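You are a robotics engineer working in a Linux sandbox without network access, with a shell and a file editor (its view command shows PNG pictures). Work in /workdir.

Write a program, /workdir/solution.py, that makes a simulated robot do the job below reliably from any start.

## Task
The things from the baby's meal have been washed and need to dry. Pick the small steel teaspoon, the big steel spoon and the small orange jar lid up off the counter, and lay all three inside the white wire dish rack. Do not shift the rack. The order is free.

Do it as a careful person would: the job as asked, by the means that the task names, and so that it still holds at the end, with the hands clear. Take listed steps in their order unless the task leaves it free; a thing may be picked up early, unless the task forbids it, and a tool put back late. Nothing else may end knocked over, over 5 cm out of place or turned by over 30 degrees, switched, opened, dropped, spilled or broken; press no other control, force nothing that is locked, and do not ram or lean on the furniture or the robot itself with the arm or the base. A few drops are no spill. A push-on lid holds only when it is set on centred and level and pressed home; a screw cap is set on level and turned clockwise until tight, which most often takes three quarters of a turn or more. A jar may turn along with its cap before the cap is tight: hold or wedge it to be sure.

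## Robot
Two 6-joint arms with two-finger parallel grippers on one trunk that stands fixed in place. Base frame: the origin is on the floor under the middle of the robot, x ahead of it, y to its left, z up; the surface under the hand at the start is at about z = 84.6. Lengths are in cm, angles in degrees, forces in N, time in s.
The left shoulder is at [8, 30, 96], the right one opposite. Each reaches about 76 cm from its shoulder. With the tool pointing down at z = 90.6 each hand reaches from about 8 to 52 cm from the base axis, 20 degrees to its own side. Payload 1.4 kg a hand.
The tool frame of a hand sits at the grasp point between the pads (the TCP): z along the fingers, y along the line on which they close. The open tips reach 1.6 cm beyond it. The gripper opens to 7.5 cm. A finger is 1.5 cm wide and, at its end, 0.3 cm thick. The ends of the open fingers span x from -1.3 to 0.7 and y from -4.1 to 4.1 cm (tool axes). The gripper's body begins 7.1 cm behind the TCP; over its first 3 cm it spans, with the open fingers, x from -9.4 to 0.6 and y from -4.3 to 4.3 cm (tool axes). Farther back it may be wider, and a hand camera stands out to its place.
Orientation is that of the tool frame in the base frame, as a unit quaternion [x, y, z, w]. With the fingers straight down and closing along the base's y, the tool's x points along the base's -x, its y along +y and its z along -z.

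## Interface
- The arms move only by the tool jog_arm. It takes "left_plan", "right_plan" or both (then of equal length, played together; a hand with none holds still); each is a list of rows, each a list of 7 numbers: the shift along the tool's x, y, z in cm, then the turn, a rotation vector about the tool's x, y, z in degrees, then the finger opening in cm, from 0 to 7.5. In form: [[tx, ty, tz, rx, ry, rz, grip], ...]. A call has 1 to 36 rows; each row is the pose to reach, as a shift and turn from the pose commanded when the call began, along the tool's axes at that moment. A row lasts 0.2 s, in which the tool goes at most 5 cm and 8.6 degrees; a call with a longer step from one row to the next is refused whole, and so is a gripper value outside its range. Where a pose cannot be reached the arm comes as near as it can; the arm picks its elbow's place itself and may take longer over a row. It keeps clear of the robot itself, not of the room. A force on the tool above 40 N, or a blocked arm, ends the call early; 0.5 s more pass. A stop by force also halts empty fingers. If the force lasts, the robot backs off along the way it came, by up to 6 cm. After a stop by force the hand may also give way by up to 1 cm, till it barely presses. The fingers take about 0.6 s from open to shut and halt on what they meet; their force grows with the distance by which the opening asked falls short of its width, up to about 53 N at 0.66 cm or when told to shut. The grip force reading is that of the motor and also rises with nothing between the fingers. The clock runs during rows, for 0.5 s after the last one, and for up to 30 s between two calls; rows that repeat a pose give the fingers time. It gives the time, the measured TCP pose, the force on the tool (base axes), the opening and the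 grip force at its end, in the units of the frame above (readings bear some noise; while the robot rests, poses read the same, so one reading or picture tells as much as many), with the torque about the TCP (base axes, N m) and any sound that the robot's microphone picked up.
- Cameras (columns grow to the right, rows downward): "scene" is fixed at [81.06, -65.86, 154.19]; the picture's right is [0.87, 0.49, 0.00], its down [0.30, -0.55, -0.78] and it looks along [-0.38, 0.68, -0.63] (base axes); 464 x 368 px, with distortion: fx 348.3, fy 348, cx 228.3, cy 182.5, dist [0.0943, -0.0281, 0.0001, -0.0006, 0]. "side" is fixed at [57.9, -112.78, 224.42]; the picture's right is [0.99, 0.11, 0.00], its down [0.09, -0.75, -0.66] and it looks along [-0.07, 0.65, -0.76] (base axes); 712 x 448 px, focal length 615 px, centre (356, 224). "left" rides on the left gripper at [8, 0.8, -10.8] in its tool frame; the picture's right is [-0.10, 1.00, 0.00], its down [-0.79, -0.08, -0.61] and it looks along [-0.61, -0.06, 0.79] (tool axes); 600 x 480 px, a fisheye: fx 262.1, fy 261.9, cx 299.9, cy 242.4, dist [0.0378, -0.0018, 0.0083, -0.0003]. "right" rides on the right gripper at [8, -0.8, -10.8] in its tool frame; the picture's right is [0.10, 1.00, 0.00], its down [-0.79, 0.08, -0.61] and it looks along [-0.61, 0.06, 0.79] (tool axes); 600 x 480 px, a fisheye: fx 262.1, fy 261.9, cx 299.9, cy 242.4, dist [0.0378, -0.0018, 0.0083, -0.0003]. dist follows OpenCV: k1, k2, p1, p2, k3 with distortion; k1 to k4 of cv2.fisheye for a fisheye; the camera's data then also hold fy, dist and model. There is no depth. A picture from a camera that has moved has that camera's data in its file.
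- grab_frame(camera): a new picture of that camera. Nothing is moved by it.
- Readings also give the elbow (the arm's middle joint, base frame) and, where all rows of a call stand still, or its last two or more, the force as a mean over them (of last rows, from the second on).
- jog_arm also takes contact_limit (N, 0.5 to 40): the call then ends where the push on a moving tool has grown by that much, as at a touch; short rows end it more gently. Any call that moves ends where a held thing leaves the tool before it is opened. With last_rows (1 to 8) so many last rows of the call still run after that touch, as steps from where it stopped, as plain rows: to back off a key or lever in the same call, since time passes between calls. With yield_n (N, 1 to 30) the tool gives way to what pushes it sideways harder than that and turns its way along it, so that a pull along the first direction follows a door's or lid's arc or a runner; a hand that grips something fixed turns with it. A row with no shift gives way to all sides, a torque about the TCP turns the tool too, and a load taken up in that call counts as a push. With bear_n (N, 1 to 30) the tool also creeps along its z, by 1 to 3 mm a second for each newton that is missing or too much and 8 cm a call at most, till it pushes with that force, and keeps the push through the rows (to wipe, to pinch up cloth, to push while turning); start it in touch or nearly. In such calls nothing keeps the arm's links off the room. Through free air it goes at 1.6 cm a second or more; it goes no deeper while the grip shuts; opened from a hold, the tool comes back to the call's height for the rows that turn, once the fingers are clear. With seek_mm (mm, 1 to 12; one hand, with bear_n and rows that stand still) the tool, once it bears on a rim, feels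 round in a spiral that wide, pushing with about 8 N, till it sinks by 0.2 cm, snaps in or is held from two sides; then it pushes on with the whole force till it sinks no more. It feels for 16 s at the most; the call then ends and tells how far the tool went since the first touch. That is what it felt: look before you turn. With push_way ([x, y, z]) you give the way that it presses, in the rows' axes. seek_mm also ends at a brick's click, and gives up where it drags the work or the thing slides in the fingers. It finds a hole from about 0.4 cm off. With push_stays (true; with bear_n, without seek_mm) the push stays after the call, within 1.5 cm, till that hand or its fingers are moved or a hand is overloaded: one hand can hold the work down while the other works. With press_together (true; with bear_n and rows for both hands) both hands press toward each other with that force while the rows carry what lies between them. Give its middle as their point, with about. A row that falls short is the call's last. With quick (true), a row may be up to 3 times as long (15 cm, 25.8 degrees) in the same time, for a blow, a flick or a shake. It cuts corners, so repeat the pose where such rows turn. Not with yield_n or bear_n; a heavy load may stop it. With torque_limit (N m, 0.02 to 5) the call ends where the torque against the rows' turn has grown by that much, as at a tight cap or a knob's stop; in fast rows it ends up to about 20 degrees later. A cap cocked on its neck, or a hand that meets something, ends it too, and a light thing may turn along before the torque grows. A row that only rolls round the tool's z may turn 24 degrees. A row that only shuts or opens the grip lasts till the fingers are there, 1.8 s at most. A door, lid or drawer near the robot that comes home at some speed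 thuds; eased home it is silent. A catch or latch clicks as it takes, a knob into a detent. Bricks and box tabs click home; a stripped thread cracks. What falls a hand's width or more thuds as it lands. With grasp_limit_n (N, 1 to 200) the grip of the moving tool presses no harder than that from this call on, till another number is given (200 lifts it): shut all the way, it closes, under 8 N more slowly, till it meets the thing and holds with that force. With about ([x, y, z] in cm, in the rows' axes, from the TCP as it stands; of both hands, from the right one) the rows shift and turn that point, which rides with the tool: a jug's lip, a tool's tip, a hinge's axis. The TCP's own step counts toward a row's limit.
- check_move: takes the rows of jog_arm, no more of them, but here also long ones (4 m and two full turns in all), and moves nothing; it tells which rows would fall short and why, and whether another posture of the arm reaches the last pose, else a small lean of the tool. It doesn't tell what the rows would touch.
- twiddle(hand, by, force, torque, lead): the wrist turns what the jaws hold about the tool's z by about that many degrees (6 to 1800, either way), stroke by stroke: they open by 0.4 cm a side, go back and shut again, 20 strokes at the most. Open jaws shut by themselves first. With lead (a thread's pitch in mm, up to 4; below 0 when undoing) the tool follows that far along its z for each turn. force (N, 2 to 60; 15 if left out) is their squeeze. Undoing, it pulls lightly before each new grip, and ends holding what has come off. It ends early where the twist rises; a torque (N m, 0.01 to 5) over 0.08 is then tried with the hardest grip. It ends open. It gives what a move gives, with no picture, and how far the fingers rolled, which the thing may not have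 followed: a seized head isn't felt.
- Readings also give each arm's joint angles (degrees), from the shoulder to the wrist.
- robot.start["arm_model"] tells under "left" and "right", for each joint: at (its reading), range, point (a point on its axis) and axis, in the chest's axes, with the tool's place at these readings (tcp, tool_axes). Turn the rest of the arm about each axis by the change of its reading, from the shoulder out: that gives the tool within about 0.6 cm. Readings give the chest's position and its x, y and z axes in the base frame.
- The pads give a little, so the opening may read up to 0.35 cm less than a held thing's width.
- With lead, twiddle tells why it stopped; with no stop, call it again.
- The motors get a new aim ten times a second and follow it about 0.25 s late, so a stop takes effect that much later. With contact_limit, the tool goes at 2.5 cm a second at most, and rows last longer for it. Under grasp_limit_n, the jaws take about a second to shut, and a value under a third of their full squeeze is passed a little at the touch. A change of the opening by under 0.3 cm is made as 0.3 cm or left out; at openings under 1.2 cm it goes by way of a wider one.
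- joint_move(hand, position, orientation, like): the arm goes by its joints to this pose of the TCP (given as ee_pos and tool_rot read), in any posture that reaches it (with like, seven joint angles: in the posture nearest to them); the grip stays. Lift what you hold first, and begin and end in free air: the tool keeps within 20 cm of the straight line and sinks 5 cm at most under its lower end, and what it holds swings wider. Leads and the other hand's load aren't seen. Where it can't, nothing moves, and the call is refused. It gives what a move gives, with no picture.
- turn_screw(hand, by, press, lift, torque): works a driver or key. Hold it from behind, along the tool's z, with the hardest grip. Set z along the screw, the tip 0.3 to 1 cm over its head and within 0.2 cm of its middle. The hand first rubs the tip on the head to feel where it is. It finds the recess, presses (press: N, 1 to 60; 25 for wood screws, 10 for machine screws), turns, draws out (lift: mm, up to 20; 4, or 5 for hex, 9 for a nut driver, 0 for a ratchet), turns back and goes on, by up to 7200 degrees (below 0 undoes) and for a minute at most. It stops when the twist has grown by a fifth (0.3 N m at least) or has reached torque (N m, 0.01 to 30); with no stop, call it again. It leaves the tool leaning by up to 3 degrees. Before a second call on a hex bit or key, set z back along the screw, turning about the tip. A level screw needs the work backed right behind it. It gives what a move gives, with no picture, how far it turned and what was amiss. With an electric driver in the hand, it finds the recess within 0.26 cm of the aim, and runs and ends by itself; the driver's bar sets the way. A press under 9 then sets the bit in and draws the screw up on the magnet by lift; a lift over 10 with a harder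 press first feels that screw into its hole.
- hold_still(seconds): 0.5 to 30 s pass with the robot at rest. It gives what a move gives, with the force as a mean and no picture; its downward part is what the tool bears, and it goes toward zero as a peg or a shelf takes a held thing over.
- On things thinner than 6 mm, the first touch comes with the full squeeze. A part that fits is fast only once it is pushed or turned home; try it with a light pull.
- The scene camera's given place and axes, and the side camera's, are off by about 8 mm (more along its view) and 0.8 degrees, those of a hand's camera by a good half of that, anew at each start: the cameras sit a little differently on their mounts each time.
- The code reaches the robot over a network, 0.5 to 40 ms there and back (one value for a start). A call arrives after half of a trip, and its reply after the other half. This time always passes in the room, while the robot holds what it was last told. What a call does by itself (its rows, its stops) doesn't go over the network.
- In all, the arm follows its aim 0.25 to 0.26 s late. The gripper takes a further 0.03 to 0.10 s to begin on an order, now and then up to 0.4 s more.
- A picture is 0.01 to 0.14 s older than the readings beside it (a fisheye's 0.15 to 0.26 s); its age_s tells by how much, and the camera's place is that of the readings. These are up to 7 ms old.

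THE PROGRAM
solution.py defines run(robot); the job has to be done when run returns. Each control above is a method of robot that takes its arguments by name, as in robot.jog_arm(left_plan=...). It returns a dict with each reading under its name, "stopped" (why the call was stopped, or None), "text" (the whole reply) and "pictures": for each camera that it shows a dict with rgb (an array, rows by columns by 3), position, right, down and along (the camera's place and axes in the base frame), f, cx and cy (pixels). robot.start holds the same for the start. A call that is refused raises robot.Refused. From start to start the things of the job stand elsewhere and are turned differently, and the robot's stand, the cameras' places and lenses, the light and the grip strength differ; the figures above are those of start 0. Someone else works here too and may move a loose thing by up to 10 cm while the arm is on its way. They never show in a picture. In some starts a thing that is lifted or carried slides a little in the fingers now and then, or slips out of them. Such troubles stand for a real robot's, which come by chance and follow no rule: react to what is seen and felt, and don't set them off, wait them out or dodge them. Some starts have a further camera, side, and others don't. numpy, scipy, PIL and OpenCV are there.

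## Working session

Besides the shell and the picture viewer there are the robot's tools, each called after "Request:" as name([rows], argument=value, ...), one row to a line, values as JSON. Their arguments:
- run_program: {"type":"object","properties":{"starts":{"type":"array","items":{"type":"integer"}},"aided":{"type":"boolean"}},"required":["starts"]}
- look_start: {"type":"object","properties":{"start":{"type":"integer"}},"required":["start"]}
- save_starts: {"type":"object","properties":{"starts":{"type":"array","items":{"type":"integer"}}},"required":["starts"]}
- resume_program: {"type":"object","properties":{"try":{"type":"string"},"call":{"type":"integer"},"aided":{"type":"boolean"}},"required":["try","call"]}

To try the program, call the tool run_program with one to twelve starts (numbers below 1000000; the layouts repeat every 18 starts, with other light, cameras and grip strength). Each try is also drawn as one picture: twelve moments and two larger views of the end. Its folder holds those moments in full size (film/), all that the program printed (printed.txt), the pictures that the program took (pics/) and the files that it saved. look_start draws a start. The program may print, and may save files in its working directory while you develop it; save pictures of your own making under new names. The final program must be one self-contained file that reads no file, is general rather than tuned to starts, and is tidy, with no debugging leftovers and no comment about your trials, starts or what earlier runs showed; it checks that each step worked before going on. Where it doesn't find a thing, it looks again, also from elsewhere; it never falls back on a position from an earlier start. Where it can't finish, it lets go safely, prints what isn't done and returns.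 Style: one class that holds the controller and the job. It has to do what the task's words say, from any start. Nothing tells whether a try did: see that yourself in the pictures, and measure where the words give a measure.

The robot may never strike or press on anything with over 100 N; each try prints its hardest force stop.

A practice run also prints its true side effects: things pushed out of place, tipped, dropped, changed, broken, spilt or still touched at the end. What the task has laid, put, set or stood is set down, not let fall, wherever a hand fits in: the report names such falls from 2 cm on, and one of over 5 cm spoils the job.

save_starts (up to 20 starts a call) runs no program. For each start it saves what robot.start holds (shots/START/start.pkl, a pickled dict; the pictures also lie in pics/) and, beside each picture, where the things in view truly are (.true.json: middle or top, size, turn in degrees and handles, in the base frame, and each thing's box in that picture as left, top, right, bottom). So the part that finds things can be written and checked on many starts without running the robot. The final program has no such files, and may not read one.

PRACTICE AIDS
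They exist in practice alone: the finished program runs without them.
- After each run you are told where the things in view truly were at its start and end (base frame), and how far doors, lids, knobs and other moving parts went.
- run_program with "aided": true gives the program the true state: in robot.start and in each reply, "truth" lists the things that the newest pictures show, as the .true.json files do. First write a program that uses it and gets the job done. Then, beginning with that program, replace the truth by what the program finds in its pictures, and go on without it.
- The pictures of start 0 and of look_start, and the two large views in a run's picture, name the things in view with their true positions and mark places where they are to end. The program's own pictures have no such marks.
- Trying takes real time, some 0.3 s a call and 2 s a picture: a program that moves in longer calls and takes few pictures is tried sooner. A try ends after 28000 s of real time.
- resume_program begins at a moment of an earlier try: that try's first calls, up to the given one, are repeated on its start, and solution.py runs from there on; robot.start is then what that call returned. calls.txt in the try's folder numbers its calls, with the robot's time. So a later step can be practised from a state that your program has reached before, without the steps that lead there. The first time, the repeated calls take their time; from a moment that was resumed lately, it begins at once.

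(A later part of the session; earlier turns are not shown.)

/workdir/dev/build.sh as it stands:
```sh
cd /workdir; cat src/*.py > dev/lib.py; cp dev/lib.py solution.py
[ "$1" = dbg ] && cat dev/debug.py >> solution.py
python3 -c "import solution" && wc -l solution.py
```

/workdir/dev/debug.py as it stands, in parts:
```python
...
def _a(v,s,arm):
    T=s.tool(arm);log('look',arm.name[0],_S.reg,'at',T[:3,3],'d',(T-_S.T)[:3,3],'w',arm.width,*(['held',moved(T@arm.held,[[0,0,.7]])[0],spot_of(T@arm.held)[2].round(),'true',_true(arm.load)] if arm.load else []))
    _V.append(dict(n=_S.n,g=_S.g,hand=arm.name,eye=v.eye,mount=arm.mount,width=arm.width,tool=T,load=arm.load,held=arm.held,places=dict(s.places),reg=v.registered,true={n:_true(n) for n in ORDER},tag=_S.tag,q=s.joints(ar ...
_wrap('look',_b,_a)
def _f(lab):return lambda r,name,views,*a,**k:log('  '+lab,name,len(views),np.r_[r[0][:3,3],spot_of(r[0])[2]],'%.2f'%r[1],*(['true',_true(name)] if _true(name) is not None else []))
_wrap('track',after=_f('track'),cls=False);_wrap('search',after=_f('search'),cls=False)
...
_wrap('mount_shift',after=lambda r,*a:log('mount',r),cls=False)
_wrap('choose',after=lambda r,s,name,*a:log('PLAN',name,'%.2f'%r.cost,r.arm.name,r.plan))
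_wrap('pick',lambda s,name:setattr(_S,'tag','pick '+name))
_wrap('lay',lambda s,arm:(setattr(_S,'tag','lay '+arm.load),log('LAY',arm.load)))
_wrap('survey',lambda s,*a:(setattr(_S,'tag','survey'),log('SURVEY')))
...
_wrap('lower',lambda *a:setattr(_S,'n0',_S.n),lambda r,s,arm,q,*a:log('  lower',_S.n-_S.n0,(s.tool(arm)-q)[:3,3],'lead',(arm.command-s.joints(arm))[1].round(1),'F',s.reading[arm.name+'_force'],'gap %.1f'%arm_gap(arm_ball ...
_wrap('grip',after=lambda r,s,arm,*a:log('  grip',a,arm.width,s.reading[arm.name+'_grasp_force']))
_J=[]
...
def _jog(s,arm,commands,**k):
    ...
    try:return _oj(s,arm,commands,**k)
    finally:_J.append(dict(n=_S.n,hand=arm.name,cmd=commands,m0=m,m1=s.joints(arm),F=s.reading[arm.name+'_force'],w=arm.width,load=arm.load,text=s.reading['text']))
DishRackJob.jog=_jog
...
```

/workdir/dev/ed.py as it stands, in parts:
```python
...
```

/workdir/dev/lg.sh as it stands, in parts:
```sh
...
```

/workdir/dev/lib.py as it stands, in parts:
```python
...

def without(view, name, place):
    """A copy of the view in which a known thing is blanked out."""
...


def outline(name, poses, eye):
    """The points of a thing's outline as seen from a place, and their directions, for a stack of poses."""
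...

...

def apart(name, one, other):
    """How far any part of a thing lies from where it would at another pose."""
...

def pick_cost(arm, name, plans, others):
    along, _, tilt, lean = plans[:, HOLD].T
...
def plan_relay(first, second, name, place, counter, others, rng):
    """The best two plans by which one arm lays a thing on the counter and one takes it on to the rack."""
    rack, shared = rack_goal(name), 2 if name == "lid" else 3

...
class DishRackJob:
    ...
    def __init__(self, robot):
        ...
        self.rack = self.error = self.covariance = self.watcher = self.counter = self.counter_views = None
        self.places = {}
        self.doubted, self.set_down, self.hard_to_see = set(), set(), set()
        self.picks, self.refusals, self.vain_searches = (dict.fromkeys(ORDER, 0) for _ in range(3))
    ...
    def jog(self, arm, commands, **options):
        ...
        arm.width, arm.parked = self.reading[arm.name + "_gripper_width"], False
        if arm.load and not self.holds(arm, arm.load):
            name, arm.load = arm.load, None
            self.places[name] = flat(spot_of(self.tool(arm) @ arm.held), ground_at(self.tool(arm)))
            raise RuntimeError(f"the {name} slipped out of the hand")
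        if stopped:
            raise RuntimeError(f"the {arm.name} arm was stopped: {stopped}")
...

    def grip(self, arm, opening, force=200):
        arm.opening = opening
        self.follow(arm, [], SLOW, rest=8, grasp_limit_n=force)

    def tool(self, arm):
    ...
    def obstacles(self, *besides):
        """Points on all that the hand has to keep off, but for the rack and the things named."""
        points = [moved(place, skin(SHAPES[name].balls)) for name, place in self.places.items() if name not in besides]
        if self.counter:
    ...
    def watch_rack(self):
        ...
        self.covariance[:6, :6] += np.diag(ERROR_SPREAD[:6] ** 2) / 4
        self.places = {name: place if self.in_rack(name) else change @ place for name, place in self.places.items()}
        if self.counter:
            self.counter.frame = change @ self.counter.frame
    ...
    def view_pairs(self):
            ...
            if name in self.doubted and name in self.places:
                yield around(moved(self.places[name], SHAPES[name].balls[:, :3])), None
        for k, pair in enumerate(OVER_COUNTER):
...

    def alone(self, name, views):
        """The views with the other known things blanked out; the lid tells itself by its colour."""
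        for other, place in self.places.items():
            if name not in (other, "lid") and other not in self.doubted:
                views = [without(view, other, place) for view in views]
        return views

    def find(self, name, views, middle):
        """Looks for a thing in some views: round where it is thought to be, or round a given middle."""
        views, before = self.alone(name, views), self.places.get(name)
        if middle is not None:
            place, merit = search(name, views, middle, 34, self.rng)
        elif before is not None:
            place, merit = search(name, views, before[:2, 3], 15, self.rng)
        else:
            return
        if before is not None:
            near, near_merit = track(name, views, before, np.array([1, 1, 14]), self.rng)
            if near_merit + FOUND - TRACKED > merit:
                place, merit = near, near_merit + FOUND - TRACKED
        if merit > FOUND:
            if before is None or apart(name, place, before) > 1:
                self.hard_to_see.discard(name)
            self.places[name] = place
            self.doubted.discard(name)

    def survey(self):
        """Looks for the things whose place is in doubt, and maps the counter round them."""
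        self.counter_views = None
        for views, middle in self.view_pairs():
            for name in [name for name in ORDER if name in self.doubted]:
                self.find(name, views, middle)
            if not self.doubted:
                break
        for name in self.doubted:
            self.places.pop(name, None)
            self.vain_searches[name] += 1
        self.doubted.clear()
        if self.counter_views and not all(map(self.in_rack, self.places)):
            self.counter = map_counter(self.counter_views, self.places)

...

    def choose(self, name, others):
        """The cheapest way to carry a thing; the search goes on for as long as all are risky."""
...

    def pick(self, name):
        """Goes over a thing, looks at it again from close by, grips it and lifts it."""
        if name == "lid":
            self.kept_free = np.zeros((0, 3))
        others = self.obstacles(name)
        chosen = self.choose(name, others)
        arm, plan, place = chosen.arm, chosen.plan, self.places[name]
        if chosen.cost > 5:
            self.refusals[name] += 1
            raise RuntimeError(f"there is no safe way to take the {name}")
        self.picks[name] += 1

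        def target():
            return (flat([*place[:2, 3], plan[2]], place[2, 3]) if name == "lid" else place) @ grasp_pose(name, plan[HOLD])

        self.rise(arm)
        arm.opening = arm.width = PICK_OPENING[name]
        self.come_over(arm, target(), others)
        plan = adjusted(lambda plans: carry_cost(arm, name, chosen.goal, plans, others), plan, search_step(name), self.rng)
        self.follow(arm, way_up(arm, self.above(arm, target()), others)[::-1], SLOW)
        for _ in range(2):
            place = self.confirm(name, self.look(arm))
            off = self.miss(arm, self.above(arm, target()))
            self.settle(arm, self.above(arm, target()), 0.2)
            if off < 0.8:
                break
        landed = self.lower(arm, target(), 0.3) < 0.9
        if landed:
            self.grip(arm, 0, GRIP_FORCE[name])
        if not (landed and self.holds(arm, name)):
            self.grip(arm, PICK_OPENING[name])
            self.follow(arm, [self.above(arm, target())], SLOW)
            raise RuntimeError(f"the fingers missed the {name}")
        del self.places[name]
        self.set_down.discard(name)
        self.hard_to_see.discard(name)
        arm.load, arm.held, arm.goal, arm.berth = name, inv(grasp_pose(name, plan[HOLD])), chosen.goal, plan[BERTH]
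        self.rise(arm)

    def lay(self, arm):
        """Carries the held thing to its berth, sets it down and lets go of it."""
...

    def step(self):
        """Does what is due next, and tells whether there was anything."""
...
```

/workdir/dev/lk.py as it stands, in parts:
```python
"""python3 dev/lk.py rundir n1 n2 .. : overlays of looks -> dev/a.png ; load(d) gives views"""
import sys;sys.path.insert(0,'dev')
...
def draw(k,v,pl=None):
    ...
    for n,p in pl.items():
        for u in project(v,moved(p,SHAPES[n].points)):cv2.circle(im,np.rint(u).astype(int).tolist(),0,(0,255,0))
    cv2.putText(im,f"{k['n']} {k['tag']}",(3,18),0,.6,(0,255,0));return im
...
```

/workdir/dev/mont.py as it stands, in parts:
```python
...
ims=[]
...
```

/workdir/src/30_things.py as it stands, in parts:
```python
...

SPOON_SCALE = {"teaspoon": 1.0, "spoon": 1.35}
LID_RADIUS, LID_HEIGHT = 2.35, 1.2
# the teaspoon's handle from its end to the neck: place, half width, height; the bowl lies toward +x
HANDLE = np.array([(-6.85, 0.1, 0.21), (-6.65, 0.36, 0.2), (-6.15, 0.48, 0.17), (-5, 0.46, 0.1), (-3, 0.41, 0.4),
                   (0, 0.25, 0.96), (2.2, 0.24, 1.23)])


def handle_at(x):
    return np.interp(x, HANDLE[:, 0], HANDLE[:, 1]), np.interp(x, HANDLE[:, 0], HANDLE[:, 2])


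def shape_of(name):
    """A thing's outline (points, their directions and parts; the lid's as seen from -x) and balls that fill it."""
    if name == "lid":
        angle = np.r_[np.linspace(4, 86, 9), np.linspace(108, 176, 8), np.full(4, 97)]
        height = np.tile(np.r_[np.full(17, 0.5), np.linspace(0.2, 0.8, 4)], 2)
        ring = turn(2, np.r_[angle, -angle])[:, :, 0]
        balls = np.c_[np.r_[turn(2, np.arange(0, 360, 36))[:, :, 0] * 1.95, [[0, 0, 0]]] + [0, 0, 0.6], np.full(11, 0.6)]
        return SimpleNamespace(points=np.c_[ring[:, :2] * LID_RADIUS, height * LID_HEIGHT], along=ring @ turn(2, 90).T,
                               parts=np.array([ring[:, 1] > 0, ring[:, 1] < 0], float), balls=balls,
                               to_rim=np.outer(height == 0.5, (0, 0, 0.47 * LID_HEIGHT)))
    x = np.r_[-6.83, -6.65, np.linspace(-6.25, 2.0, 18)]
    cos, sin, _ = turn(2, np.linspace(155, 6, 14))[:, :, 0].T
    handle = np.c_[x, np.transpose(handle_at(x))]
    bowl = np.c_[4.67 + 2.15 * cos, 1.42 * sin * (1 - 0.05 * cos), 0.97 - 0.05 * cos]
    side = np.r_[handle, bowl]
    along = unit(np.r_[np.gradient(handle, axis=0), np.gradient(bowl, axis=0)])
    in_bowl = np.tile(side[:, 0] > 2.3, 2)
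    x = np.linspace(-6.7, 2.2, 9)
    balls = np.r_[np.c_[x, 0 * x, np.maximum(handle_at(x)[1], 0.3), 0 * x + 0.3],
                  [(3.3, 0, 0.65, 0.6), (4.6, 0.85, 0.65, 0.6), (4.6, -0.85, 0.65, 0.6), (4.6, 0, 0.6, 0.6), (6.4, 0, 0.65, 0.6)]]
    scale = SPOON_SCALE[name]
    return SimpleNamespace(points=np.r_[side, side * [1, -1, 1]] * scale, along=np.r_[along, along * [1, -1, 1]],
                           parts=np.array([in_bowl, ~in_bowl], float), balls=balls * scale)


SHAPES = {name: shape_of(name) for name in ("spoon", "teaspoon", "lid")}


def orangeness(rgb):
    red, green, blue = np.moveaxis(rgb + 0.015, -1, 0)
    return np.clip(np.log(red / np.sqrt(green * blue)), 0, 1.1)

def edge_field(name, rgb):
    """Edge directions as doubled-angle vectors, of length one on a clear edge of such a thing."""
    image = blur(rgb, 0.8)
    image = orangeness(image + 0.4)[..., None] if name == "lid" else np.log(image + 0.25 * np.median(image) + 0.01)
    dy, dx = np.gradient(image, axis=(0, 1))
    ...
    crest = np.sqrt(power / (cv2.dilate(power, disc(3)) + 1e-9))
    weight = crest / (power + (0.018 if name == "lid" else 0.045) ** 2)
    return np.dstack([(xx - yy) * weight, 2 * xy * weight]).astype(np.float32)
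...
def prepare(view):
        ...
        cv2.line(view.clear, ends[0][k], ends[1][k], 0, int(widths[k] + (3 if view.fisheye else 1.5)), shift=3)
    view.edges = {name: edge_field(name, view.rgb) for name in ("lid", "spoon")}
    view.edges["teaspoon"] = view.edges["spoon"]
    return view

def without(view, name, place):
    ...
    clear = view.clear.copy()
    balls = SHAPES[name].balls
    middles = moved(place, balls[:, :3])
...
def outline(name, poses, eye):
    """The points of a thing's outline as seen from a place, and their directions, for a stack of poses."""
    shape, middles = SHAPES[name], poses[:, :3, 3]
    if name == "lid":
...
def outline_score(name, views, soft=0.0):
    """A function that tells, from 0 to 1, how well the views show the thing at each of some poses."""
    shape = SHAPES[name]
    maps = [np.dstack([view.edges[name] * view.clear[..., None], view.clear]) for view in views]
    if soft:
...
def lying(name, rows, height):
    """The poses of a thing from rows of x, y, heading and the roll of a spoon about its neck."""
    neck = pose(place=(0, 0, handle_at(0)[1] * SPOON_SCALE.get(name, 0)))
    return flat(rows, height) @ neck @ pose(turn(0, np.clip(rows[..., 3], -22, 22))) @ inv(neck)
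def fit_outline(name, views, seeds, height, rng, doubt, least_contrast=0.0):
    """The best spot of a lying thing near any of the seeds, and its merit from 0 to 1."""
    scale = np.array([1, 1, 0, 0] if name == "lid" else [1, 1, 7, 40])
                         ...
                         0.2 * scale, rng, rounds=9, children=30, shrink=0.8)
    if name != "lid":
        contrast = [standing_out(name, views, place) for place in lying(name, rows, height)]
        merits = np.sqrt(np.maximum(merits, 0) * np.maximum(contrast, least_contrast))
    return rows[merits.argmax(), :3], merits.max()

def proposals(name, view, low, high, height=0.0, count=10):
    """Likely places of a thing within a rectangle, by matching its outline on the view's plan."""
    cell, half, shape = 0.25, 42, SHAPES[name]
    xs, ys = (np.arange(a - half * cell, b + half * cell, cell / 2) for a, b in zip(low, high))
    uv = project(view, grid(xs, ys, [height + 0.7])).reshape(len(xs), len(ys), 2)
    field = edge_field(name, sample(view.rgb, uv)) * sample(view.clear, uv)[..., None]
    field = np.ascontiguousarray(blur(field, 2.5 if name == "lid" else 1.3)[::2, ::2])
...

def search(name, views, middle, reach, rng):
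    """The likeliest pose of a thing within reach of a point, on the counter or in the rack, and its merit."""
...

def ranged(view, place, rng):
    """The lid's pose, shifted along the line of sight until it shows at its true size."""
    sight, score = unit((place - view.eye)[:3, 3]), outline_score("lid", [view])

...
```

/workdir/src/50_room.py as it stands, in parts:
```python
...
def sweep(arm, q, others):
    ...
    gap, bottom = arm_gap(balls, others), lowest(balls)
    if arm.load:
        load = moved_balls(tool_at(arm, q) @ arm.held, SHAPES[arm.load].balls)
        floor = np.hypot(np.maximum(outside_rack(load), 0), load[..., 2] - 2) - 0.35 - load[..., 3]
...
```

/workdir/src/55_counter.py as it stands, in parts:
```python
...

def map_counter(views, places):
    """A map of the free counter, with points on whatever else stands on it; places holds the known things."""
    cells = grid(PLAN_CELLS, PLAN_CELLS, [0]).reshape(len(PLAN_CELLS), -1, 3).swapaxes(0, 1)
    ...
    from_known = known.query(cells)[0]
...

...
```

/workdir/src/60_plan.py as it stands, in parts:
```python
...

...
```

```bash
cd /workdir && cp -r src dev/src_015 && cat > /tmp/e.py <<'E'
import sys,re;sys.path.insert(0,'dev')
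from ed import *
f='src/30_things.py'
between(f,'SPOON_SCALE =','def orangeness','''LID_RADIUS, LID_HEIGHT = 2.35, 1.2
# the teaspoon's handle from its end to the neck: place, half width, height; the bowl lies toward +x
HANDLE = np.array([(-6.85, 0.1, 0.21), (-6.65, 0.36, 0.2), (-6.15, 0.48, 0.17), (-5, 0.46, 0.1), (-3, 0.41, 0.4),
                   (0, 0.25, 0.96), (2.2, 0.24, 1.23)])
BOWL_BALLS = np.array([(3.3, 0, 0.65), (4.6, 0.85, 0.65), (4.6, -0.85, 0.65), (4.6, 0, 0.6), (6.4, 0, 0.65)])
# face down, a spoon rests on the rim of its bowl with the handle in the air
FACE_DOWN = pose(turn(1, 5) @ turn(0, 180), (0, 0, 1.6))


def lid_shape():
    """The lid's outline as seen from -x (points, their directions and parts) and balls that fill it."""
    angle = np.r_[np.linspace(4, 86, 9), np.linspace(108, 176, 8), np.full(4, 97)]
    height = np.tile(np.r_[np.full(17, 0.5), np.linspace(0.2, 0.8, 4)], 2)
    ring = turn(2, np.r_[angle, -angle])[:, :, 0]
    middles = np.r_[turn(2, np.arange(0, 360, 36))[:, :, 0] * 1.95, [[0, 0, 0]]] + [0, 0, 0.6]
    return SimpleNamespace(
        name="lid", scale=1, waist=0, rarity=0, points=np.c_[ring[:, :2] * LID_RADIUS, height * LID_HEIGHT],
        along=ring @ turn(2, 90).T, parts=np.array([ring[:, 1] > 0, ring[:, 1] < 0], float),
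        balls=np.c_[middles, np.full(11, 0.6)], to_rim=np.outer(height == 0.5, (0, 0, 0.47 * LID_HEIGHT)))


def spoon_shape(name, scale, face_down):
    """The same for a spoon; the waist is where its handle stands high enough to be gripped."""
    def handle(x):
        return np.c_[x, np.interp(x, HANDLE[:, 0], HANDLE[:, 1]), np.interp(x, HANDLE[:, 0], HANDLE[:, 2])]

    rest = FACE_DOWN if face_down else np.eye(4)
    cos, sin, _ = turn(2, np.linspace(155, 6, 14))[:, :, 0].T
    curves = [handle(np.r_[-6.83, -6.65, np.linspace(-6.25, 2.0, 18)]),
              np.c_[4.67 + 2.15 * cos, 1.42 * sin * (1 - 0.05 * cos), 0.97 - 0.05 * cos]]
    curves += [curve * [1, -1, 1] for curve in curves]
    points, along = np.vstack(curves), unit(np.vstack([np.gradient(curve, axis=0) for curve in curves]))
    middles = moved(rest, np.r_[handle(np.linspace(-6.7, 2.2, 9)) * [1, 0, 1], BOWL_BALLS])
    radii = np.repeat([0.3, 0.6], [9, len(BOWL_BALLS)])
    return SimpleNamespace(
        name=name, scale=scale, waist=-scale * face_down, rarity=0.04 * face_down, points=moved(rest, points) * scale,
        along=along @ rest[:3, :3].T, parts=np.array([points[:, 0] > 2.3, points[:, 0] < 2.3], float),
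        balls=np.c_[middles[:, :2], np.maximum(middles[:, 2], radii), radii] * scale)


LID = lid_shape()
# the ways in which each thing may lie
SHAPES = {"spoon": [spoon_shape("spoon", 1.35, face_down) for face_down in (False, True)],
          "teaspoon": [spoon_shape("teaspoon", 1.0, face_down) for face_down in (False, True)], "lid": [LID]}


''')
def conv(f,start):
    s=open(f).read();i=s.index(start);h,t=s[:i],s[i:]
    for a,b in [('    shape = SHAPES[name]\n',''),('shape, middles = SHAPES[name], poses[:, :3, 3]','middles = poses[:, :3, 3]'),
                ('cell, half, shape = 0.25, 42, SHAPES[name]','cell, half = 0.25, 42'),
                ('SHAPES[name]','shape'),('name == "lid"','shape is LID'),('name != "lid"','shape is not LID'),
                ('handle_at(0)[1] * SPOON_SCALE.get(name, 0)','0.96 * shape.scale'),('SPOON_SCALE.get(name, 1)','shape.scale'),('OPENING[name]','OPENING[shape.NAME]')]:
        t=t.replace(a,b)
    t=re.sub(r'\bname\b','shape',t).replace('.NAME','.name')
    open(f,'w').write(h+t)
sub(f,'''def edge_field(name, rgb):
    """Edge directions as doubled-angle vectors, of length one on a clear edge of such a thing."""''','''def edge_field(rgb, orange):
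    """Edge directions as doubled-angle vectors, of length one on a clear edge: of orange things, or of any."""''',
'[..., None] if name == "lid" else np.log','[..., None] if orange else np.log','(0.018 if name == "lid" else','(0.018 if orange else',
'''    view.edges = {name: edge_field(name, view.rgb) for name in ("lid", "spoon")}
    view.edges["teaspoon"] = view.edges["spoon"]
''','''    view.edges = {orange: edge_field(view.rgb, orange) for orange in (False, True)}
''','view.edges[name]','view.edges[shape is LID]','edge_field(name, sample(view.rgb, uv))','edge_field(sample(view.rgb, uv), shape is LID)',
'outline_score("lid", [view])','outline_score(LID, [view])',
'    return rows[merits.argmax(), :3], merits.max()','    return SimpleNamespace(shape=shape, place=flat(rows[merits.argmax()], height), merit=merits.max() - shape.rarity)',
'"""The best spot of a lying thing near any of the seeds, and its merit from 0 to 1."""','"""The best sighting of a lying shape near any of the seeds: the shape, its place and a merit from 0 to 1."""')
between(f,'def search(','def ranged','@@\n')
conv(f,'def orangeness')
sub(f,'@@\n','''def likeliest(sightings):
    return max(sightings, key=lambda sighting: sighting.merit)


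def search(name, views, middle, reach, rng):
    """The likeliest sighting of a thing within reach of a point, on the counter or in the rack."""
    def doubt(spots):
        return 0.1 * (norm(spots[:, :2] - middle, axis=1) / reach) ** 4

    inner = np.array(LOOPS[2][:2]) - 2
    low, high = middle - reach, middle + reach
    sightings = []
    for height, low, high in (0, low, high), (RACK_FLOOR, np.maximum(low, -inner), np.minimum(high, inner)):
        for shape in SHAPES[name] if (high - low).min() > 1 else ():
            seeds = [spot for view in views for spot in proposals(shape, view, low, high, height)]
            sightings.append(fit_outline(shape, views, seeds, height, rng, doubt))
            sightings[-1].merit -= 0.08 * ((outside_rack(sightings[-1].place[:3, 3]) < -1) != (height > 0))
    return likeliest(sightings)


def track(name, views, place, spread, rng, least_contrast=0.0):
    """The likeliest sighting of a thing near where it is thought to be."""
    def doubt(spots):
        return 0.015 * (((spots - spot_of(place)) / spread) ** 2).sum(1)

    seeds = spot_of(place) + rng.normal(size=(16, 3)) * spread * np.linspace(0, 1, 16)[:, None]
    return likeliest(fit_outline(shape, views, seeds, place[2, 3], rng, doubt, least_contrast) for shape in SHAPES[name])


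''')
conv('src/60_plan.py','def hand_rotation')
sub('src/60_plan.py','along[..., None] * [1, 0, 0]','(shape.waist + along)[..., None] * [1, 0, 0]')
conv('src/55_counter.py','def counter_goal')
sub('src/55_counter.py','def map_counter(views, places):','def map_counter(views, known):','places holds the known things','known holds points of the things',
'''    known = cKDTree(np.vstack([moved(place, SHAPES[name].balls[:, :3]) for name, place in places.items()]))
    from_known = known.query(cells)[0]''','    from_known = cKDTree(known).query(cells)[0]')
sub('src/50_room.py','SHAPES[arm.load]','arm.load')
E
python3 /tmp/e.py && sh dev/build.sh && cat > dev/t43.py <<'E'
import sys;sys.path.insert(0,'dev')
from lk import *
from multiprocessing import Pool
def job(d):
    rng=np.random.default_rng(0);out=[]
    L=list(load(d));S0=dict(SHAPES)
    def both(n,vs,p,sp,lc=0):
        r=[]
        for sh in S0[n]:
            SHAPES[n]=[sh];r.append(track(n,vs,p,np.array(sp),rng,lc).merit+sh.rarity)
        SHAPES[n]=S0[n];return r
    for i,(k,v) in enumerate(L):
        n=k['tag'][5:]
        if k['tag'].startswith('pick') and k['tool'][2,3]<8 and n!='lid':
            r=both(n,[v],k['places'][n],[.6,.6,3],.33)
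            if max(r)>.3:out.append('h%d%s:%d'%(k['n'],n[0],100*(r[1]-r[0])))
        if k['tag']=='survey' and i+1<len(L) and L[i+1][0]['tag']!='survey':
            for n in('spoon','teaspoon'):
                p=L[i+1][0]['places'].get(n)
                if p is not None and (n not in k['places'] or np.abs(p-k['places'][n]).max()>1e-6):
                    r=both(n,[L[i-1][1],v],p,[1,1,14]);out.append('s%d%s%s:%d'%(k['n'],n[0],'R'*int(p[2,3]>1),100*(r[1]-r[0])))
    return d[5:]+' '+' '.join(out)
if __name__=='__main__':
    cv2.setNumThreads(1)
    for r in Pool().map(job,sorted(glob.glob('runs/01[45]*'))):print(r)
E
nproc; time python3 dev/t43.py
```

```text
1473 solution.py
2
014_start15 s11s:-26 s11t:-23 h16s:0 s38sR:-13 h44t:-17 s61sR:-17 s61tR:-14
015_start100 s11s:-28 s11t:-20 h19s:-27 h22s:-25 s42sR:-15 h48t:-26 s65sR:-30 s65tR:-15
015_start103 s13s:-18 s13t:-16 h18s:-9 h21s:-20 s29s:-12 h34s:-26 s49sR:-12 h55s:-31 s73sR:-16 h79t:-19 s88t:6 h93t:-12 s105t:3 h110t:22 h112t:1 s122t:4 h127t:24 h129t:1 s139t:2 h144t:22 s155t:7 h160t:31 h162t:2 s171t:8 h176t:7 s186t:5 h191t:14 h193t:3 s203t:8 h208t:12 s218t:10 h223t:15 s233t:5 h238t:16 s248t:3 h253t:30 h255t:6 s265t:11
015_start106 s11s:-20 s11t:-14 h21s:-21 h23s:-10 s42sR:-16 h47t:-24 s66sR:-26 s66tR:-26
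015_start108 s11s:-39 s11t:-21 h16s:-21 s33sR:-10 h38t:-19 s56t:-13 h62t:-35 s72t:-19 h78t:-24 s94sR:-5 s94tR:-12
015_start98 s11s:-25 s11t:-11 h16s:-29 s34sR:-3 h40t:-32 s61sR:-16 s61tR:-12
015_start99 s11s:-13 s11t:-15 h16s:-27 s38sR:-14 h44t:-17 s63sR:-18 s63tR:-13
real	0m15.018s
user	0m26.954s
sys	0m1.273s
```

```bash
cd /workdir && cat > /tmp/e.py <<'E'
import sys,re;sys.path.insert(0,'dev')
from ed import *
f='src/30_things.py'
sub(f,' rarity=0,','',' rarity=0.04 * face_down,','',' - shape.rarity','')
between(f,'def without','def outline(','''def middles_of(thing):
    return moved(thing.place, thing.shape.balls[:, :3])


def without(view, thing):
    """A copy of the view in which a known thing is blanked out."""
    clear, middles = view.clear.copy(), middles_of(thing)
    radii = (thing.shape.balls[:, 3] + 0.6) * view.focal[0] / np.maximum(norm(middles - view.eye[:3, 3], axis=1), 2)
    for uv, radius in zip(project(view, middles).astype(int).tolist(), radii):
        cv2.circle(clear, uv, int(radius + 1), 0, -1)
    return SimpleNamespace(**{**vars(view), "clear": clear})


''')
between(f,'def apart',None,'''def apart(one, other):
    """How far any part of a thing lies from where it does in another sighting."""
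    return norm(middles_of(one) - middles_of(other), axis=1).max()


''')
sub(f,'''    return SimpleNamespace(shape=shape, place=flat(rows[merits.argmax()], height), merit=merits.max())''',
'''    return SimpleNamespace(shape=shape, place=flat(rows[merits.argmax()] * (scale > 0), height), merit=merits.max())''')
sub('src/60_plan.py','''def plan_direct(arm, shape, place, goal, others, rng):
    """The best plan for one arm, and its cost."""
''','''def plan_direct(arm, thing, goal, others, rng):
    """The best plan for one arm, and its cost."""
    shape, place = thing.shape, thing.place
''','def plan_relay(first, second, shape, place, counter','def plan_relay(first, second, thing, counter',
'''    rack, shared = rack_goal''','''    shape, place = thing.shape, thing.place
    rack, shared = rack_goal''')
f='src/80_job.py'
sub(f,'        self.places = {}\n','        self.things = {}\n',
'''            name, arm.load = arm.load, None
            self.places[name] = flat(spot_of(self.tool(arm) @ arm.held), ground_at(self.tool(arm)))
            raise RuntimeError(f"the {name} slipped out of the hand")
''','''            raise RuntimeError(f"the {self.unload(arm)} slipped out of the hand")
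''','self.holds(arm, arm.load)','self.holds(arm, arm.load.name)',
'''    def grip(self, arm, opening, force=200):
        arm.opening = opening
        self.follow(arm, [], SLOW, rest=8, grasp_limit_n=force)
''','''    def unload(self, arm):
        """Notes that the held thing now lies under the hand, and gives its name."""
        shape, arm.load, place = arm.load, None, self.tool(arm) @ arm.held
        self.things[shape.name] = SimpleNamespace(shape=shape, place=flat(spot_of(place), ground_at(place)))
        return shape.name

    def grip(self, arm, opening, force=200, sink=0.0):
        arm.opening = opening
        self.follow(arm, [self.above(arm, self.tool(arm), -sink)], CREEP, rest=8, grasp_limit_n=force)
''',
'[moved(place, skin(SHAPES[name].balls)) for name, place in self.places.items() if name not in besides]',
'[moved(thing.place, skin(thing.shape.balls)) for name, thing in self.things.items() if name not in besides]',
'''        self.places = {name: place if self.in_rack(name) else change @ place for name, place in self.places.items()}
''','''        for name, thing in self.things.items():
            if not self.in_rack(name):
                thing.place = change @ thing.place
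''','moved(self.places[name], SHAPES[name].balls[:, :3])','middles_of(self.things[name])')
between(f,'    def alone','    def choose','''    def alone(self, name, views):
        """The views with the other known things blanked out; the lid tells itself by its colour."""
        for other, thing in self.things.items():
            if name not in (other, "lid") and other not in self.doubted:
                views = [without(view, thing) for view in views]
        return views

    def find(self, name, views, middle):
        """Looks for a thing in some views: round where it is thought to be, or round a given middle."""
        views, before, sightings = self.alone(name, views), self.things.get(name), []
        if middle is not None:
            sightings.append(search(name, views, middle, 34, self.rng))
        if before:
            sightings.append(search(name, views, before.place[:2, 3], 15, self.rng))
            sightings.append(track(name, views, before.place, np.array([1, 1, 14]), self.rng))
            sightings[-1].merit += FOUND - TRACKED
        if sightings and likeliest(sightings).merit > FOUND:
            self.things[name] = likeliest(sightings)
            self.doubted.discard(name)
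            if not before or apart(self.things[name], before) > 1:
                self.hard_to_see.discard(name)

    def survey(self):
        """Looks for the things whose place is in doubt, and maps the counter round them."""
        self.counter_views = None
        for views, middle in self.view_pairs():
            for name in [name for name in ORDER if name in self.doubted]:
                self.find(name, views, middle)
            if not self.doubted:
                break
        for name in self.doubted:
            self.things.pop(name, None)
            self.vain_searches[name] += 1
        self.doubted.clear()
        if self.counter_views and not all(map(self.in_rack, self.things)):
            self.counter = map_counter(self.counter_views, np.vstack([middles_of(thing) for thing in self.things.values()]))

    def confirm(self, name, view):
        """A thing's pose as the hand sees it from just above; raises if it is not there any more."""
        views, before = self.alone(name, [view]), self.things[name]
        near = track(name, views, before.place, np.array([0.6, 0.6, 3]), self.rng, least_contrast=0.33)
        other = search(name, views, before.place[:2, 3], 12, self.rng)
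        seen = other if other.merit > max(near.merit + FOUND - TRACKED, FOUND) else near
        if seen.merit > TRACKED and apart(seen, near) < (3 if name in self.hard_to_see else 1.5):
            self.things[name] = seen
            return ranged(views[0], seen.place, self.rng) if name == "lid" and not view.registered else seen.place
        if name not in self.hard_to_see:
            self.hard_to_see.add(name)
            raise RuntimeError(f"the {name} does not show where it was")
        return before.place

    # ------------------------------------------------------------ handling

    def options(self, name, others):
        """Ways to do a thing's next carry, the simpler ones first, each with the berth in the rack it leads to."""
        thing = self.things[name]
        rack = rack_goal(thing.shape)
        arms = sorted(self.arms.values(), key=lambda arm: norm((thing.place - arm.root)[:2, 3]))
        able = [arm for arm in arms if arm is arms[0] or norm((thing.place - arm.root)[:2, 3]) < REACH]
        for arm in able:
            plan, cost = plan_direct(arm, thing, rack, others, self.rng)
            yield SimpleNamespace(cost=cost + 0.2 * (arm is not arms[0]), arm=arm, plan=plan, goal=rack, berth=plan[BERTH])
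        for second in arms[::-1] if self.counter else ():
            counter = counter_goal(self.counter, thing.shape)
            plan, onward, cost = plan_relay(arms[0], second, thing, counter, others, self.rng)
            if plan is not None:
                cost += 0.25 + 0.15 * min(self.picks[name], 4) + 0.3 * (second is arms[0])
                yield SimpleNamespace(cost=cost, arm=arms[0], plan=plan, goal=counter, berth=onward[BERTH])

''')
between(f,'    def pick','    def step','''    def pick(self, name):
        """Goes over a thing, looks at it again from close by, grips it and lifts it."""
        if name == "lid":
            self.kept_free = np.zeros((0, 3))
        others = self.obstacles(name)
        chosen = self.choose(name, others)
        arm, plan, shape, place = chosen.arm, chosen.plan, self.things[name].shape, self.things[name].place
        if chosen.cost > 5:
            self.refusals[name] += 1
            raise RuntimeError(f"there is no safe way to take the {name}")
        self.picks[name] += 1

        def target():
            return (flat([*place[:2, 3], plan[2]], place[2, 3]) if shape is LID else place) @ grasp_pose(shape, plan[HOLD])

        self.rise(arm)
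        arm.opening = arm.width = PICK_OPENING[name]
        self.come_over(arm, target(), others)
        plan = adjusted(lambda plans: carry_cost(arm, shape, chosen.goal, plans, others), plan, search_step(shape), self.rng)
        self.follow(arm, way_up(arm, self.above(arm, target()), others)[::-1], SLOW)
        for _ in range(2):
            place = self.confirm(name, self.look(arm))
            off = self.miss(arm, self.above(arm, target()))
            self.settle(arm, self.above(arm, target()), 0.2)
            if off < 0.8:
                break
        landed = self.lower(arm, target(), 0.3) < 0.9
        if landed:
            tip_rise = abs(target()[2, 1]) * (PICK_OPENING[name] - HELD_WIDTH[name][0]) / 2
            self.grip(arm, 0, GRIP_FORCE[name], sink=tip_rise * (not self.in_rack(name)))
        if not (landed and self.holds(arm, name)):
            self.grip(arm, PICK_OPENING[name], sink=-0.5)
            self.follow(arm, [self.above(arm, target())], SLOW)
            raise RuntimeError(f"the fingers missed the {name}")
        del self.things[name]
        self.set_down.discard(name)
        self.hard_to_see.discard(name)
        arm.load, arm.held, arm.goal, arm.berth = shape, inv(grasp_pose(shape, plan[HOLD])), chosen.goal, plan[BERTH]
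        self.rise(arm)

    def lay(self, arm):
        """Carries the held thing to its berth, sets it down and lets go of it."""
        shape, others, grasp = arm.load, self.obstacles(), inv(arm.held)
        berth, arm.berth, step = arm.berth, None, search_step(shape)[BERTH]

        def cost(berths):
            return arm.goal.cost(berths[:, :3]) + berth_cost(arm, shape, berths, grasp, others)

        def target():
            return berth_pose(shape, berth, grasp) @ grasp

        if berth is None:
            arm.goal = counter_goal(self.counter, shape) if self.counter else arm.goal
            berth, _ = cheapest(cost, random_berths(arm.goal, 7000, self.rng), step, self.rng)
        self.come_over(arm, target(), others)
        berth = adjusted(cost, berth, step, self.rng)
        self.follow(arm, way_up(arm, self.above(arm, target()), others)[::-1], SLOW)
        self.look(arm)
        self.settle(arm, self.above(arm, target()), 0.25)
        if self.lower(arm, target(), 0) > 1.2:
            raise RuntimeError(f"the {shape.name} does not get down to its place")
        self.set_down.add(self.unload(arm))
        self.grip(arm, RELEASE_OPENING[shape.name])
        if self.in_rack(shape.name):
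            self.doubted.update(filter(self.in_rack, ORDER))
        self.follow(arm, [self.above(arm, target())], CREEP)
        self.rise(arm)

    def in_rack(self, name):
        return name in self.things and min(self.things[name].place[2, 3], ground_at(self.things[name].place)) > 1

''')
sub(f,'self.places','self.things')
f='dev/debug.py'
sub(f,"_true(arm.load)","_true(arm.load.name)","load=arm.load,held","load=arm.load and arm.load.name,held","places=dict(s.places)","places={n:t.place for n,t in s.things.items()},down={n:t.shape.waist<0 for n,t in s.things.items()}",
"np.r_[r[0][:3,3],spot_of(r[0])[2]],'%.2f'%r[1]","np.r_[r.place[:3,3],spot_of(r.place)[2]],'%.2f'%r.merit+' DOWN'*(r.shape.waist<0)",
"'lay '+arm.load),log('LAY',arm.load)","'lay '+arm.load.name),log('LAY',arm.load.name)","load=arm.load,text","load=arm.load and arm.load.name,text",
"after=lambda r,s,arm,*a:log('  grip',a,","after=lambda r,s,arm,*a,**k:log('  grip',a,'%.1f'%k.get('sink',0),",
"log('PLAN',name,","log('PLAN',name+'v'*(s.things[name].shape.waist<0),")
sub('dev/lk.py',"SHAPES[n].points","SHAPES[n][int(k.get('down',{}).get(n,0))].points")
E
python3 /tmp/e.py && sh dev/build.sh dbg && python3 -m pyflakes dev/lib.py; grep -n "places\b" src/*.py | head; cat dev/p2.py | head -40
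```

```text
1545 solution.py
src/10_geom.py:4:the counter's plane and the true pose of a hand. Unless said otherwise, places are in the rack's
src/10_geom.py:129:    """The image's values at any array of pixel places; zero outside."""
src/10_geom.py:131:    places = np.zeros((-(-count // 1024) * 1024, 2), np.float32)
src/10_geom.py:132:    places[:count] = np.clip(uv.reshape(-1, 2), -9, 9999)
src/10_geom.py:133:    out = cv2.remap(image, places.reshape(-1, 1024, 2), None, cv2.INTER_LINEAR)
src/30_things.py:172:    """Likely places of a thing within a rectangle, by matching its outline on the view's plan."""
import sys;sys.path.insert(0,'dev')
from lib import *
from lay import truth
import pickle,time
np.set_printoptions(precision=1,suppress=True,linewidth=200,formatter={'float':lambda x:'%.0f'%x if abs(x)>15 else '%.1f'%x})
rng=np.random.default_rng(0)
for i in map(int,sys.argv[1:]):
    T=truth(i);t=T['dish rack'];W=flat([*t['centre'][:2],t['yaw']],t['foot_top_z'][0])
    arms={h:SimpleNamespace(root=inv(W)@pose(place=[6,y,96]),offset=np.zeros(6),width=0,load=None) for h,y in(('L',30),('R',-30))}
    spots={n:np.r_[moved(inv(W),[T[n]['centre']])[0,:2],T[n]['yaw']-t['yaw']] for n in SHAPES};places={n:flat(s) for n,s in spots.items()}
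    lo,hi=((21,-11),(45,8)) if i!=17 else ((-16,-45),(2,-17))
    pts=grid(range(lo[0],hi[0]),range(lo[1],hi[1]))
    extra=np.array([[999.,0,0]])
    for n in ['lid0',*SHAPES]:
        t0=time.time();pre=n=='lid0';n=n.rstrip('0')
        others=cKDTree(np.vstack([moved(p,SHAPES[m].balls[:,:3]) for m,p in places.items() if m!=n and not pre]+[extra if n!='lid' else [[999,0,0]]]))
        def cc(s):
            b=moved(flat(s),SHAPES[n].balls[:,:3]);return risk(np.minimum(b[...,:2]-lo,hi-b[...,:2]).min((1,2))+1.5)
        res=[(*plan_direct(a,n,spots[n],rack_goal(n),others,rng),h) for h,a in arms.items() if norm(spots[n][:2]-a.root[:2,3])<REACH]
        p,c,h=min(res,key=lambda r:r[1]);o=f'{i} {n[:3]} {h} {c:.2f} {p[2:]}'
        if c>.45:
            p1,p2,c2=plan_relay(arms['R'],arms['L'],n,spots[n],SimpleNamespace(points=pts,cost=cc),others,rng)
            if c2+.15<c:p=p2;o=f'{i} {n[:3]} ({c:.1f}) RELAY {c2:.2f} {p1[[2,5]]} {p2}'
        if pre:extra=moved(flat(p[7:10],2.3),SHAPES['lid'].balls[:,:3]*[1.6,1.6,1]);continue
        places[n]=flat(p[7:10],2.3);print(o,f'{time.time()-t0:.1f}s')
python3.13: No module named pyflakes
```

```bash
cd /workdir; sh dev/lg.sh '015*99' 'LAY|look' | tail -7; cp dev/lib.py solution.py; cat >> solution.py <<'E'
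def run(robot):
    r=robot.jog_arm(right_plan=[[0,0,-.3*k,0,0,0,0] for k in range(1,20)])
    r=robot.jog_arm(right_plan=[[0,0,0,0,-3*k,0,0] for k in range(1,15)])
    r=robot.jog_arm(right_plan=[[0,0,0,0,0,-6*k,0] for k in range(1,19)])
    robot.grab_frame(camera='scene');robot.grab_frame(camera='left')
    r=robot.jog_arm(right_plan=[[0,0,0,0,0,6*k,0] for k in range(1,36)])
    robot.grab_frame(camera='scene');robot.grab_frame(camera='left')
E
```

```text
 67 look r 0.42/356 at [23.7 4.2 17.8] d [0.5 0.1 -0.4] w 6.89
 69 look r - at [22.1 5.4 3.8] d [0 0 0.] w 6.89
 74 LAY lid
 77 look r 0.56/251 at [-1.4 -7.4 17.5] d [0.2 -0.2 -0.2] w 4.97 held [-2.2 -7.3 16.8] -177.0 true None
 79 look r 0.40/185 at [-2 -6.7 6.8] d [-0.1 -0.1 0.] w 4.97 held [-2.7 -6.7 6.] -179.0 true None
 86 look r 0.53/361 at [8 -9.5 20.6] d [-0.8 -0.1 0.4] w 0.0
 89 look l 0.58/368 at [-1.3 -5 19.6] d [-0.1 0.2 -0.3] w 0.0
```

Request:
resume_program(try="015_start99", call=74)

```text
start 99: the program ran to its end; ended at 222 s after 8 calls; force stops 0; side effects: puree/cap is still touched; picture: runs/017_start99/film.png
truly, at the start (base frame, cm): teaspoon middle [43.2, -7.8, 84.7], turned 163.0 degrees; dish rack middle [51.4, 17.5, 90.3], turned -89.0 degrees; spoon middle [47.0, -18.9, 84.9], turned -150.0 degrees; lid middle [56.6, -3.9, 84.6], turned -89.0 degrees; baby bottle middle [70.0, -18.3, 88.6], turned -114.0 degrees; electric kettle middle [72.4, -41.4, 93.6], turned -130.0 degrees; jar lid middle [67.9, -9.5, 84.7], turned -89.0 degrees; kettle switch middle [67.4, -47.5, 102.8], turned to 0.0 degrees (shut 0.0, open 12.0); onion end middle [54.5, 55.1, 85.8], turned -19.0 degrees; baby bottle hood middle [77.2, -22.6, 87.4], turned -69.0 degrees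; teal teat ring middle [77.2, -22.6, 86.7], turned -69.0 degrees; kettle lid middle [74.2, -39.3, 102.5], turned to -0.0 degrees (shut 0.0, open 80.0); milk powder jar middle [71.0, -0.3, 88.7], turned -89.0 degrees; measuring scoop middle [73.1, -0.6, 88.1], turned -180.0 degrees; lemon peel middle [62.8, 55.2, 85.8], turned -64.0 degrees; chopping board middle [60.1, 57.9, 84.6], turned -87.0 degrees
truly, at the end (base frame, cm): teaspoon middle [43.8, 8.5, 87.1], turned 82.0 degrees; dish rack middle [51.4, 17.5, 90.3], turned -89.0 degrees; spoon middle [48.8, 16.1, 87.3], turned -97.0 degrees; lid middle [55.7, -10.3, 105.0], turned -105.0 degrees; baby bottle middle [70.0, -18.3, 88.6], turned -114.0 degrees; jar lid middle [67.9, -9.5, 84.7], turned -89.0 degrees; milk powder jar middle [71.0, -0.3, 88.7], turned -89.0 degrees; baby bottle hood middle [77.2, -22.6, 87.4], turned -69.0 degrees; teal teat ring middle [77.2, -22.6, 86.7], turned -69.0 degrees; kettle lid middle [74.2, -39.3, 102.5], turned to -0.0 degrees (shut 0.0, open 80.0); onion end middle [54.5, 55.1, 85.8], turned -19.0 degrees; electric kettle middle [72.4, -41.4, 93.6], turned -130.0 degrees; chopping board middle [60.1, 57.9, 84.6], turned -87.0 degrees; lemon peel middle [62.8, 55.2, 85.8], turned -64.0 degrees
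truly, parts that move: kettle switch turns from 0 (shut) to 12 (open) degrees: 0 at the start, 0 to 0 on the way, 0 at the end; kettle lid turns from 0 (shut) to 80 (open) degrees: -0 at the start, -0 to -0 on the way, -0 at the end; right middle cupboard door turns from 0 (shut) to 92 (open) degrees: 14.5 at the start, 14.5 to 14.5 on the way, 14.5 at the end
```

```bash
cd /workdir && sh dev/build.sh dbg; ls runs/017*/pics | grep png; python3 dev/mont.py dev/a.png 2 1 $(ls runs/017*/pics/*.png | tail -4)
```

```text
1545 solution.py
101_scene.png
102_left.png
104_scene.png
105_left.png
```

View /workdir/dev/a.png

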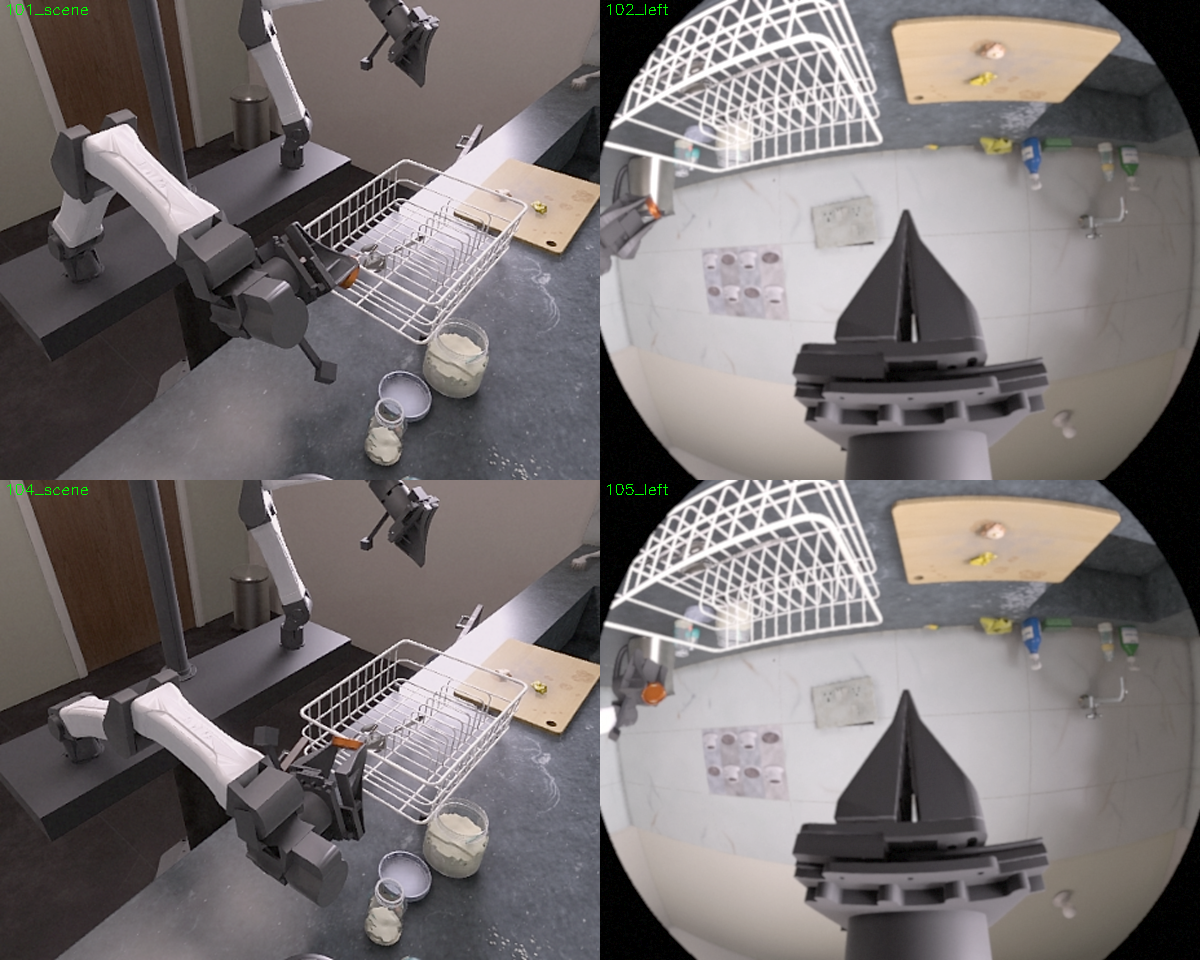

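Request:
resume_program(try="015_start103", call=218)

```text
start 103: the program ran to its end; ended at 726 s after 0 calls; force stops 0; side effects: none; picture: runs/018_start103/film.png
truly, at the start (base frame, cm): teaspoon middle [46.4, -10.9, 86.3], turned -176.0 degrees; dish rack middle [54.2, 14.9, 91.9], turned -89.0 degrees; spoon middle [47.8, -28.9, 86.5], turned 70.0 degrees; lid middle [59.4, -6.5, 86.2], turned -89.0 degrees; onion end middle [57.3, 52.5, 87.4], turned -19.0 degrees; chopping board middle [62.9, 55.3, 86.2], turned -87.0 degrees; lemon peel middle [65.6, 52.7, 87.4], turned -64.0 degrees; baby bottle middle [72.8, -20.9, 90.2], turned -114.0 degrees; jar lid middle [70.7, -12.1, 86.3], turned -89.0 degrees; electric kettle middle [75.3, -43.9, 95.3], turned -130.0 degrees; kettle switch middle [70.2, -50.1, 104.4], turned to 0.0 degrees (shut 0.0, open 12.0); baby bottle hood middle [80.0, -25.2, 89.0], turned -69.0 degrees; teal teat ring middle [80.0, -25.2, 88.3], turned -69.0 degrees; kettle lid middle [77.0, -41.9, 104.1], turned to -0.0 degrees (shut 0.0, open 80.0); milk powder jar middle [73.8, -2.9, 90.3], turned -89.0 degrees; left middle cupboard door middle [42.3, 29.9, 46.3], turned to 0.0 degrees (shut 0.0, open 92.0)
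truly, at the end (base frame, cm): teaspoon middle [46.6, -5.9, 86.5], turned -174.0 degrees; dish rack middle [54.2, 14.9, 91.9], turned -89.0 degrees; spoon middle [50.6, 19.5, 88.9], turned 99.0 degrees; lid middle [59.4, -6.5, 86.2], turned -89.0 degrees; jar lid middle [70.7, -12.1, 86.3], turned -89.0 degrees; milk powder jar middle [73.8, -2.9, 90.3], turned -89.0 degrees; measuring scoop middle [75.9, -3.2, 89.7], turned -180.0 degrees; baby bottle middle [72.8, -20.9, 90.2], turned -114.0 degrees; onion end middle [57.3, 52.5, 87.4], turned -19.0 degrees; chopping board middle [62.9, 55.3, 86.2], turned -87.0 degrees; baby bottle hood middle [80.0, -25.2, 89.0], turned -69.0 degrees; lemon peel middle [65.6, 52.7, 87.4], turned -64.0 degrees; teal teat ring middle [80.0, -25.2, 88.3], turned -69.0 degrees
truly, parts that move: kettle switch turns from 0 (shut) to 12 (open) degrees: 0 at the start, 0 to 0 on the way, 0 at the end; kettle lid turns from 0 (shut) to 80 (open) degrees: -0 at the start, -0 to -0 on the way, -0 at the end; left middle cupboard door turns from 0 (shut) to 92 (open) degrees: 0 at the start, 0 to 0 on the way, 0 at the end; right middle cupboard door turns from 0 (shut) to 92 (open) degrees: 16.2 at the start, 16.2 to 16.2 on the way, 16.2 at the end
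(robot)).run()
        ~~~~~~~~~~~^^^^^^^^^^^
  File "solution.py", line 1010, in __init__
    self.arms = {name: self.new_arm(name, k) for k, name in enumerate(("right", "left"))}
                       ~~~~~~~~~~~~^^^^^^^^^
  File "solution.py", line 1025, in new_arm
    arm.lens = read_view(self.reading["pictures"][name])
                         ~~~~~~~~~~~~~~~~~~~~~~~~^^^^^^
KeyError: 'left'
```

```bash
cd /workdir && sh dev/lg.sh '018*' 'PLAN|PRINT|teaspoon|grip|lower' | cut -c1-110
```

```text
== 018_start103
```

```bash
cd /workdir && cat > /tmp/e.py <<'E'
import sys,re;sys.path.insert(0,'dev')
from ed import *
sub('src/80_job.py','read_view(self.reading["pictures"][name])','self.picture(name)',
'for camera in [name for name in ("scene", "side") if name in self.robot.start["pictures"]]:','for camera in ("scene", "side") if "side" in self.robot.start["pictures"] else ("scene",):')
E
python3 /tmp/e.py; sh dev/build.sh dbg
```

```text
1545 solution.py
```

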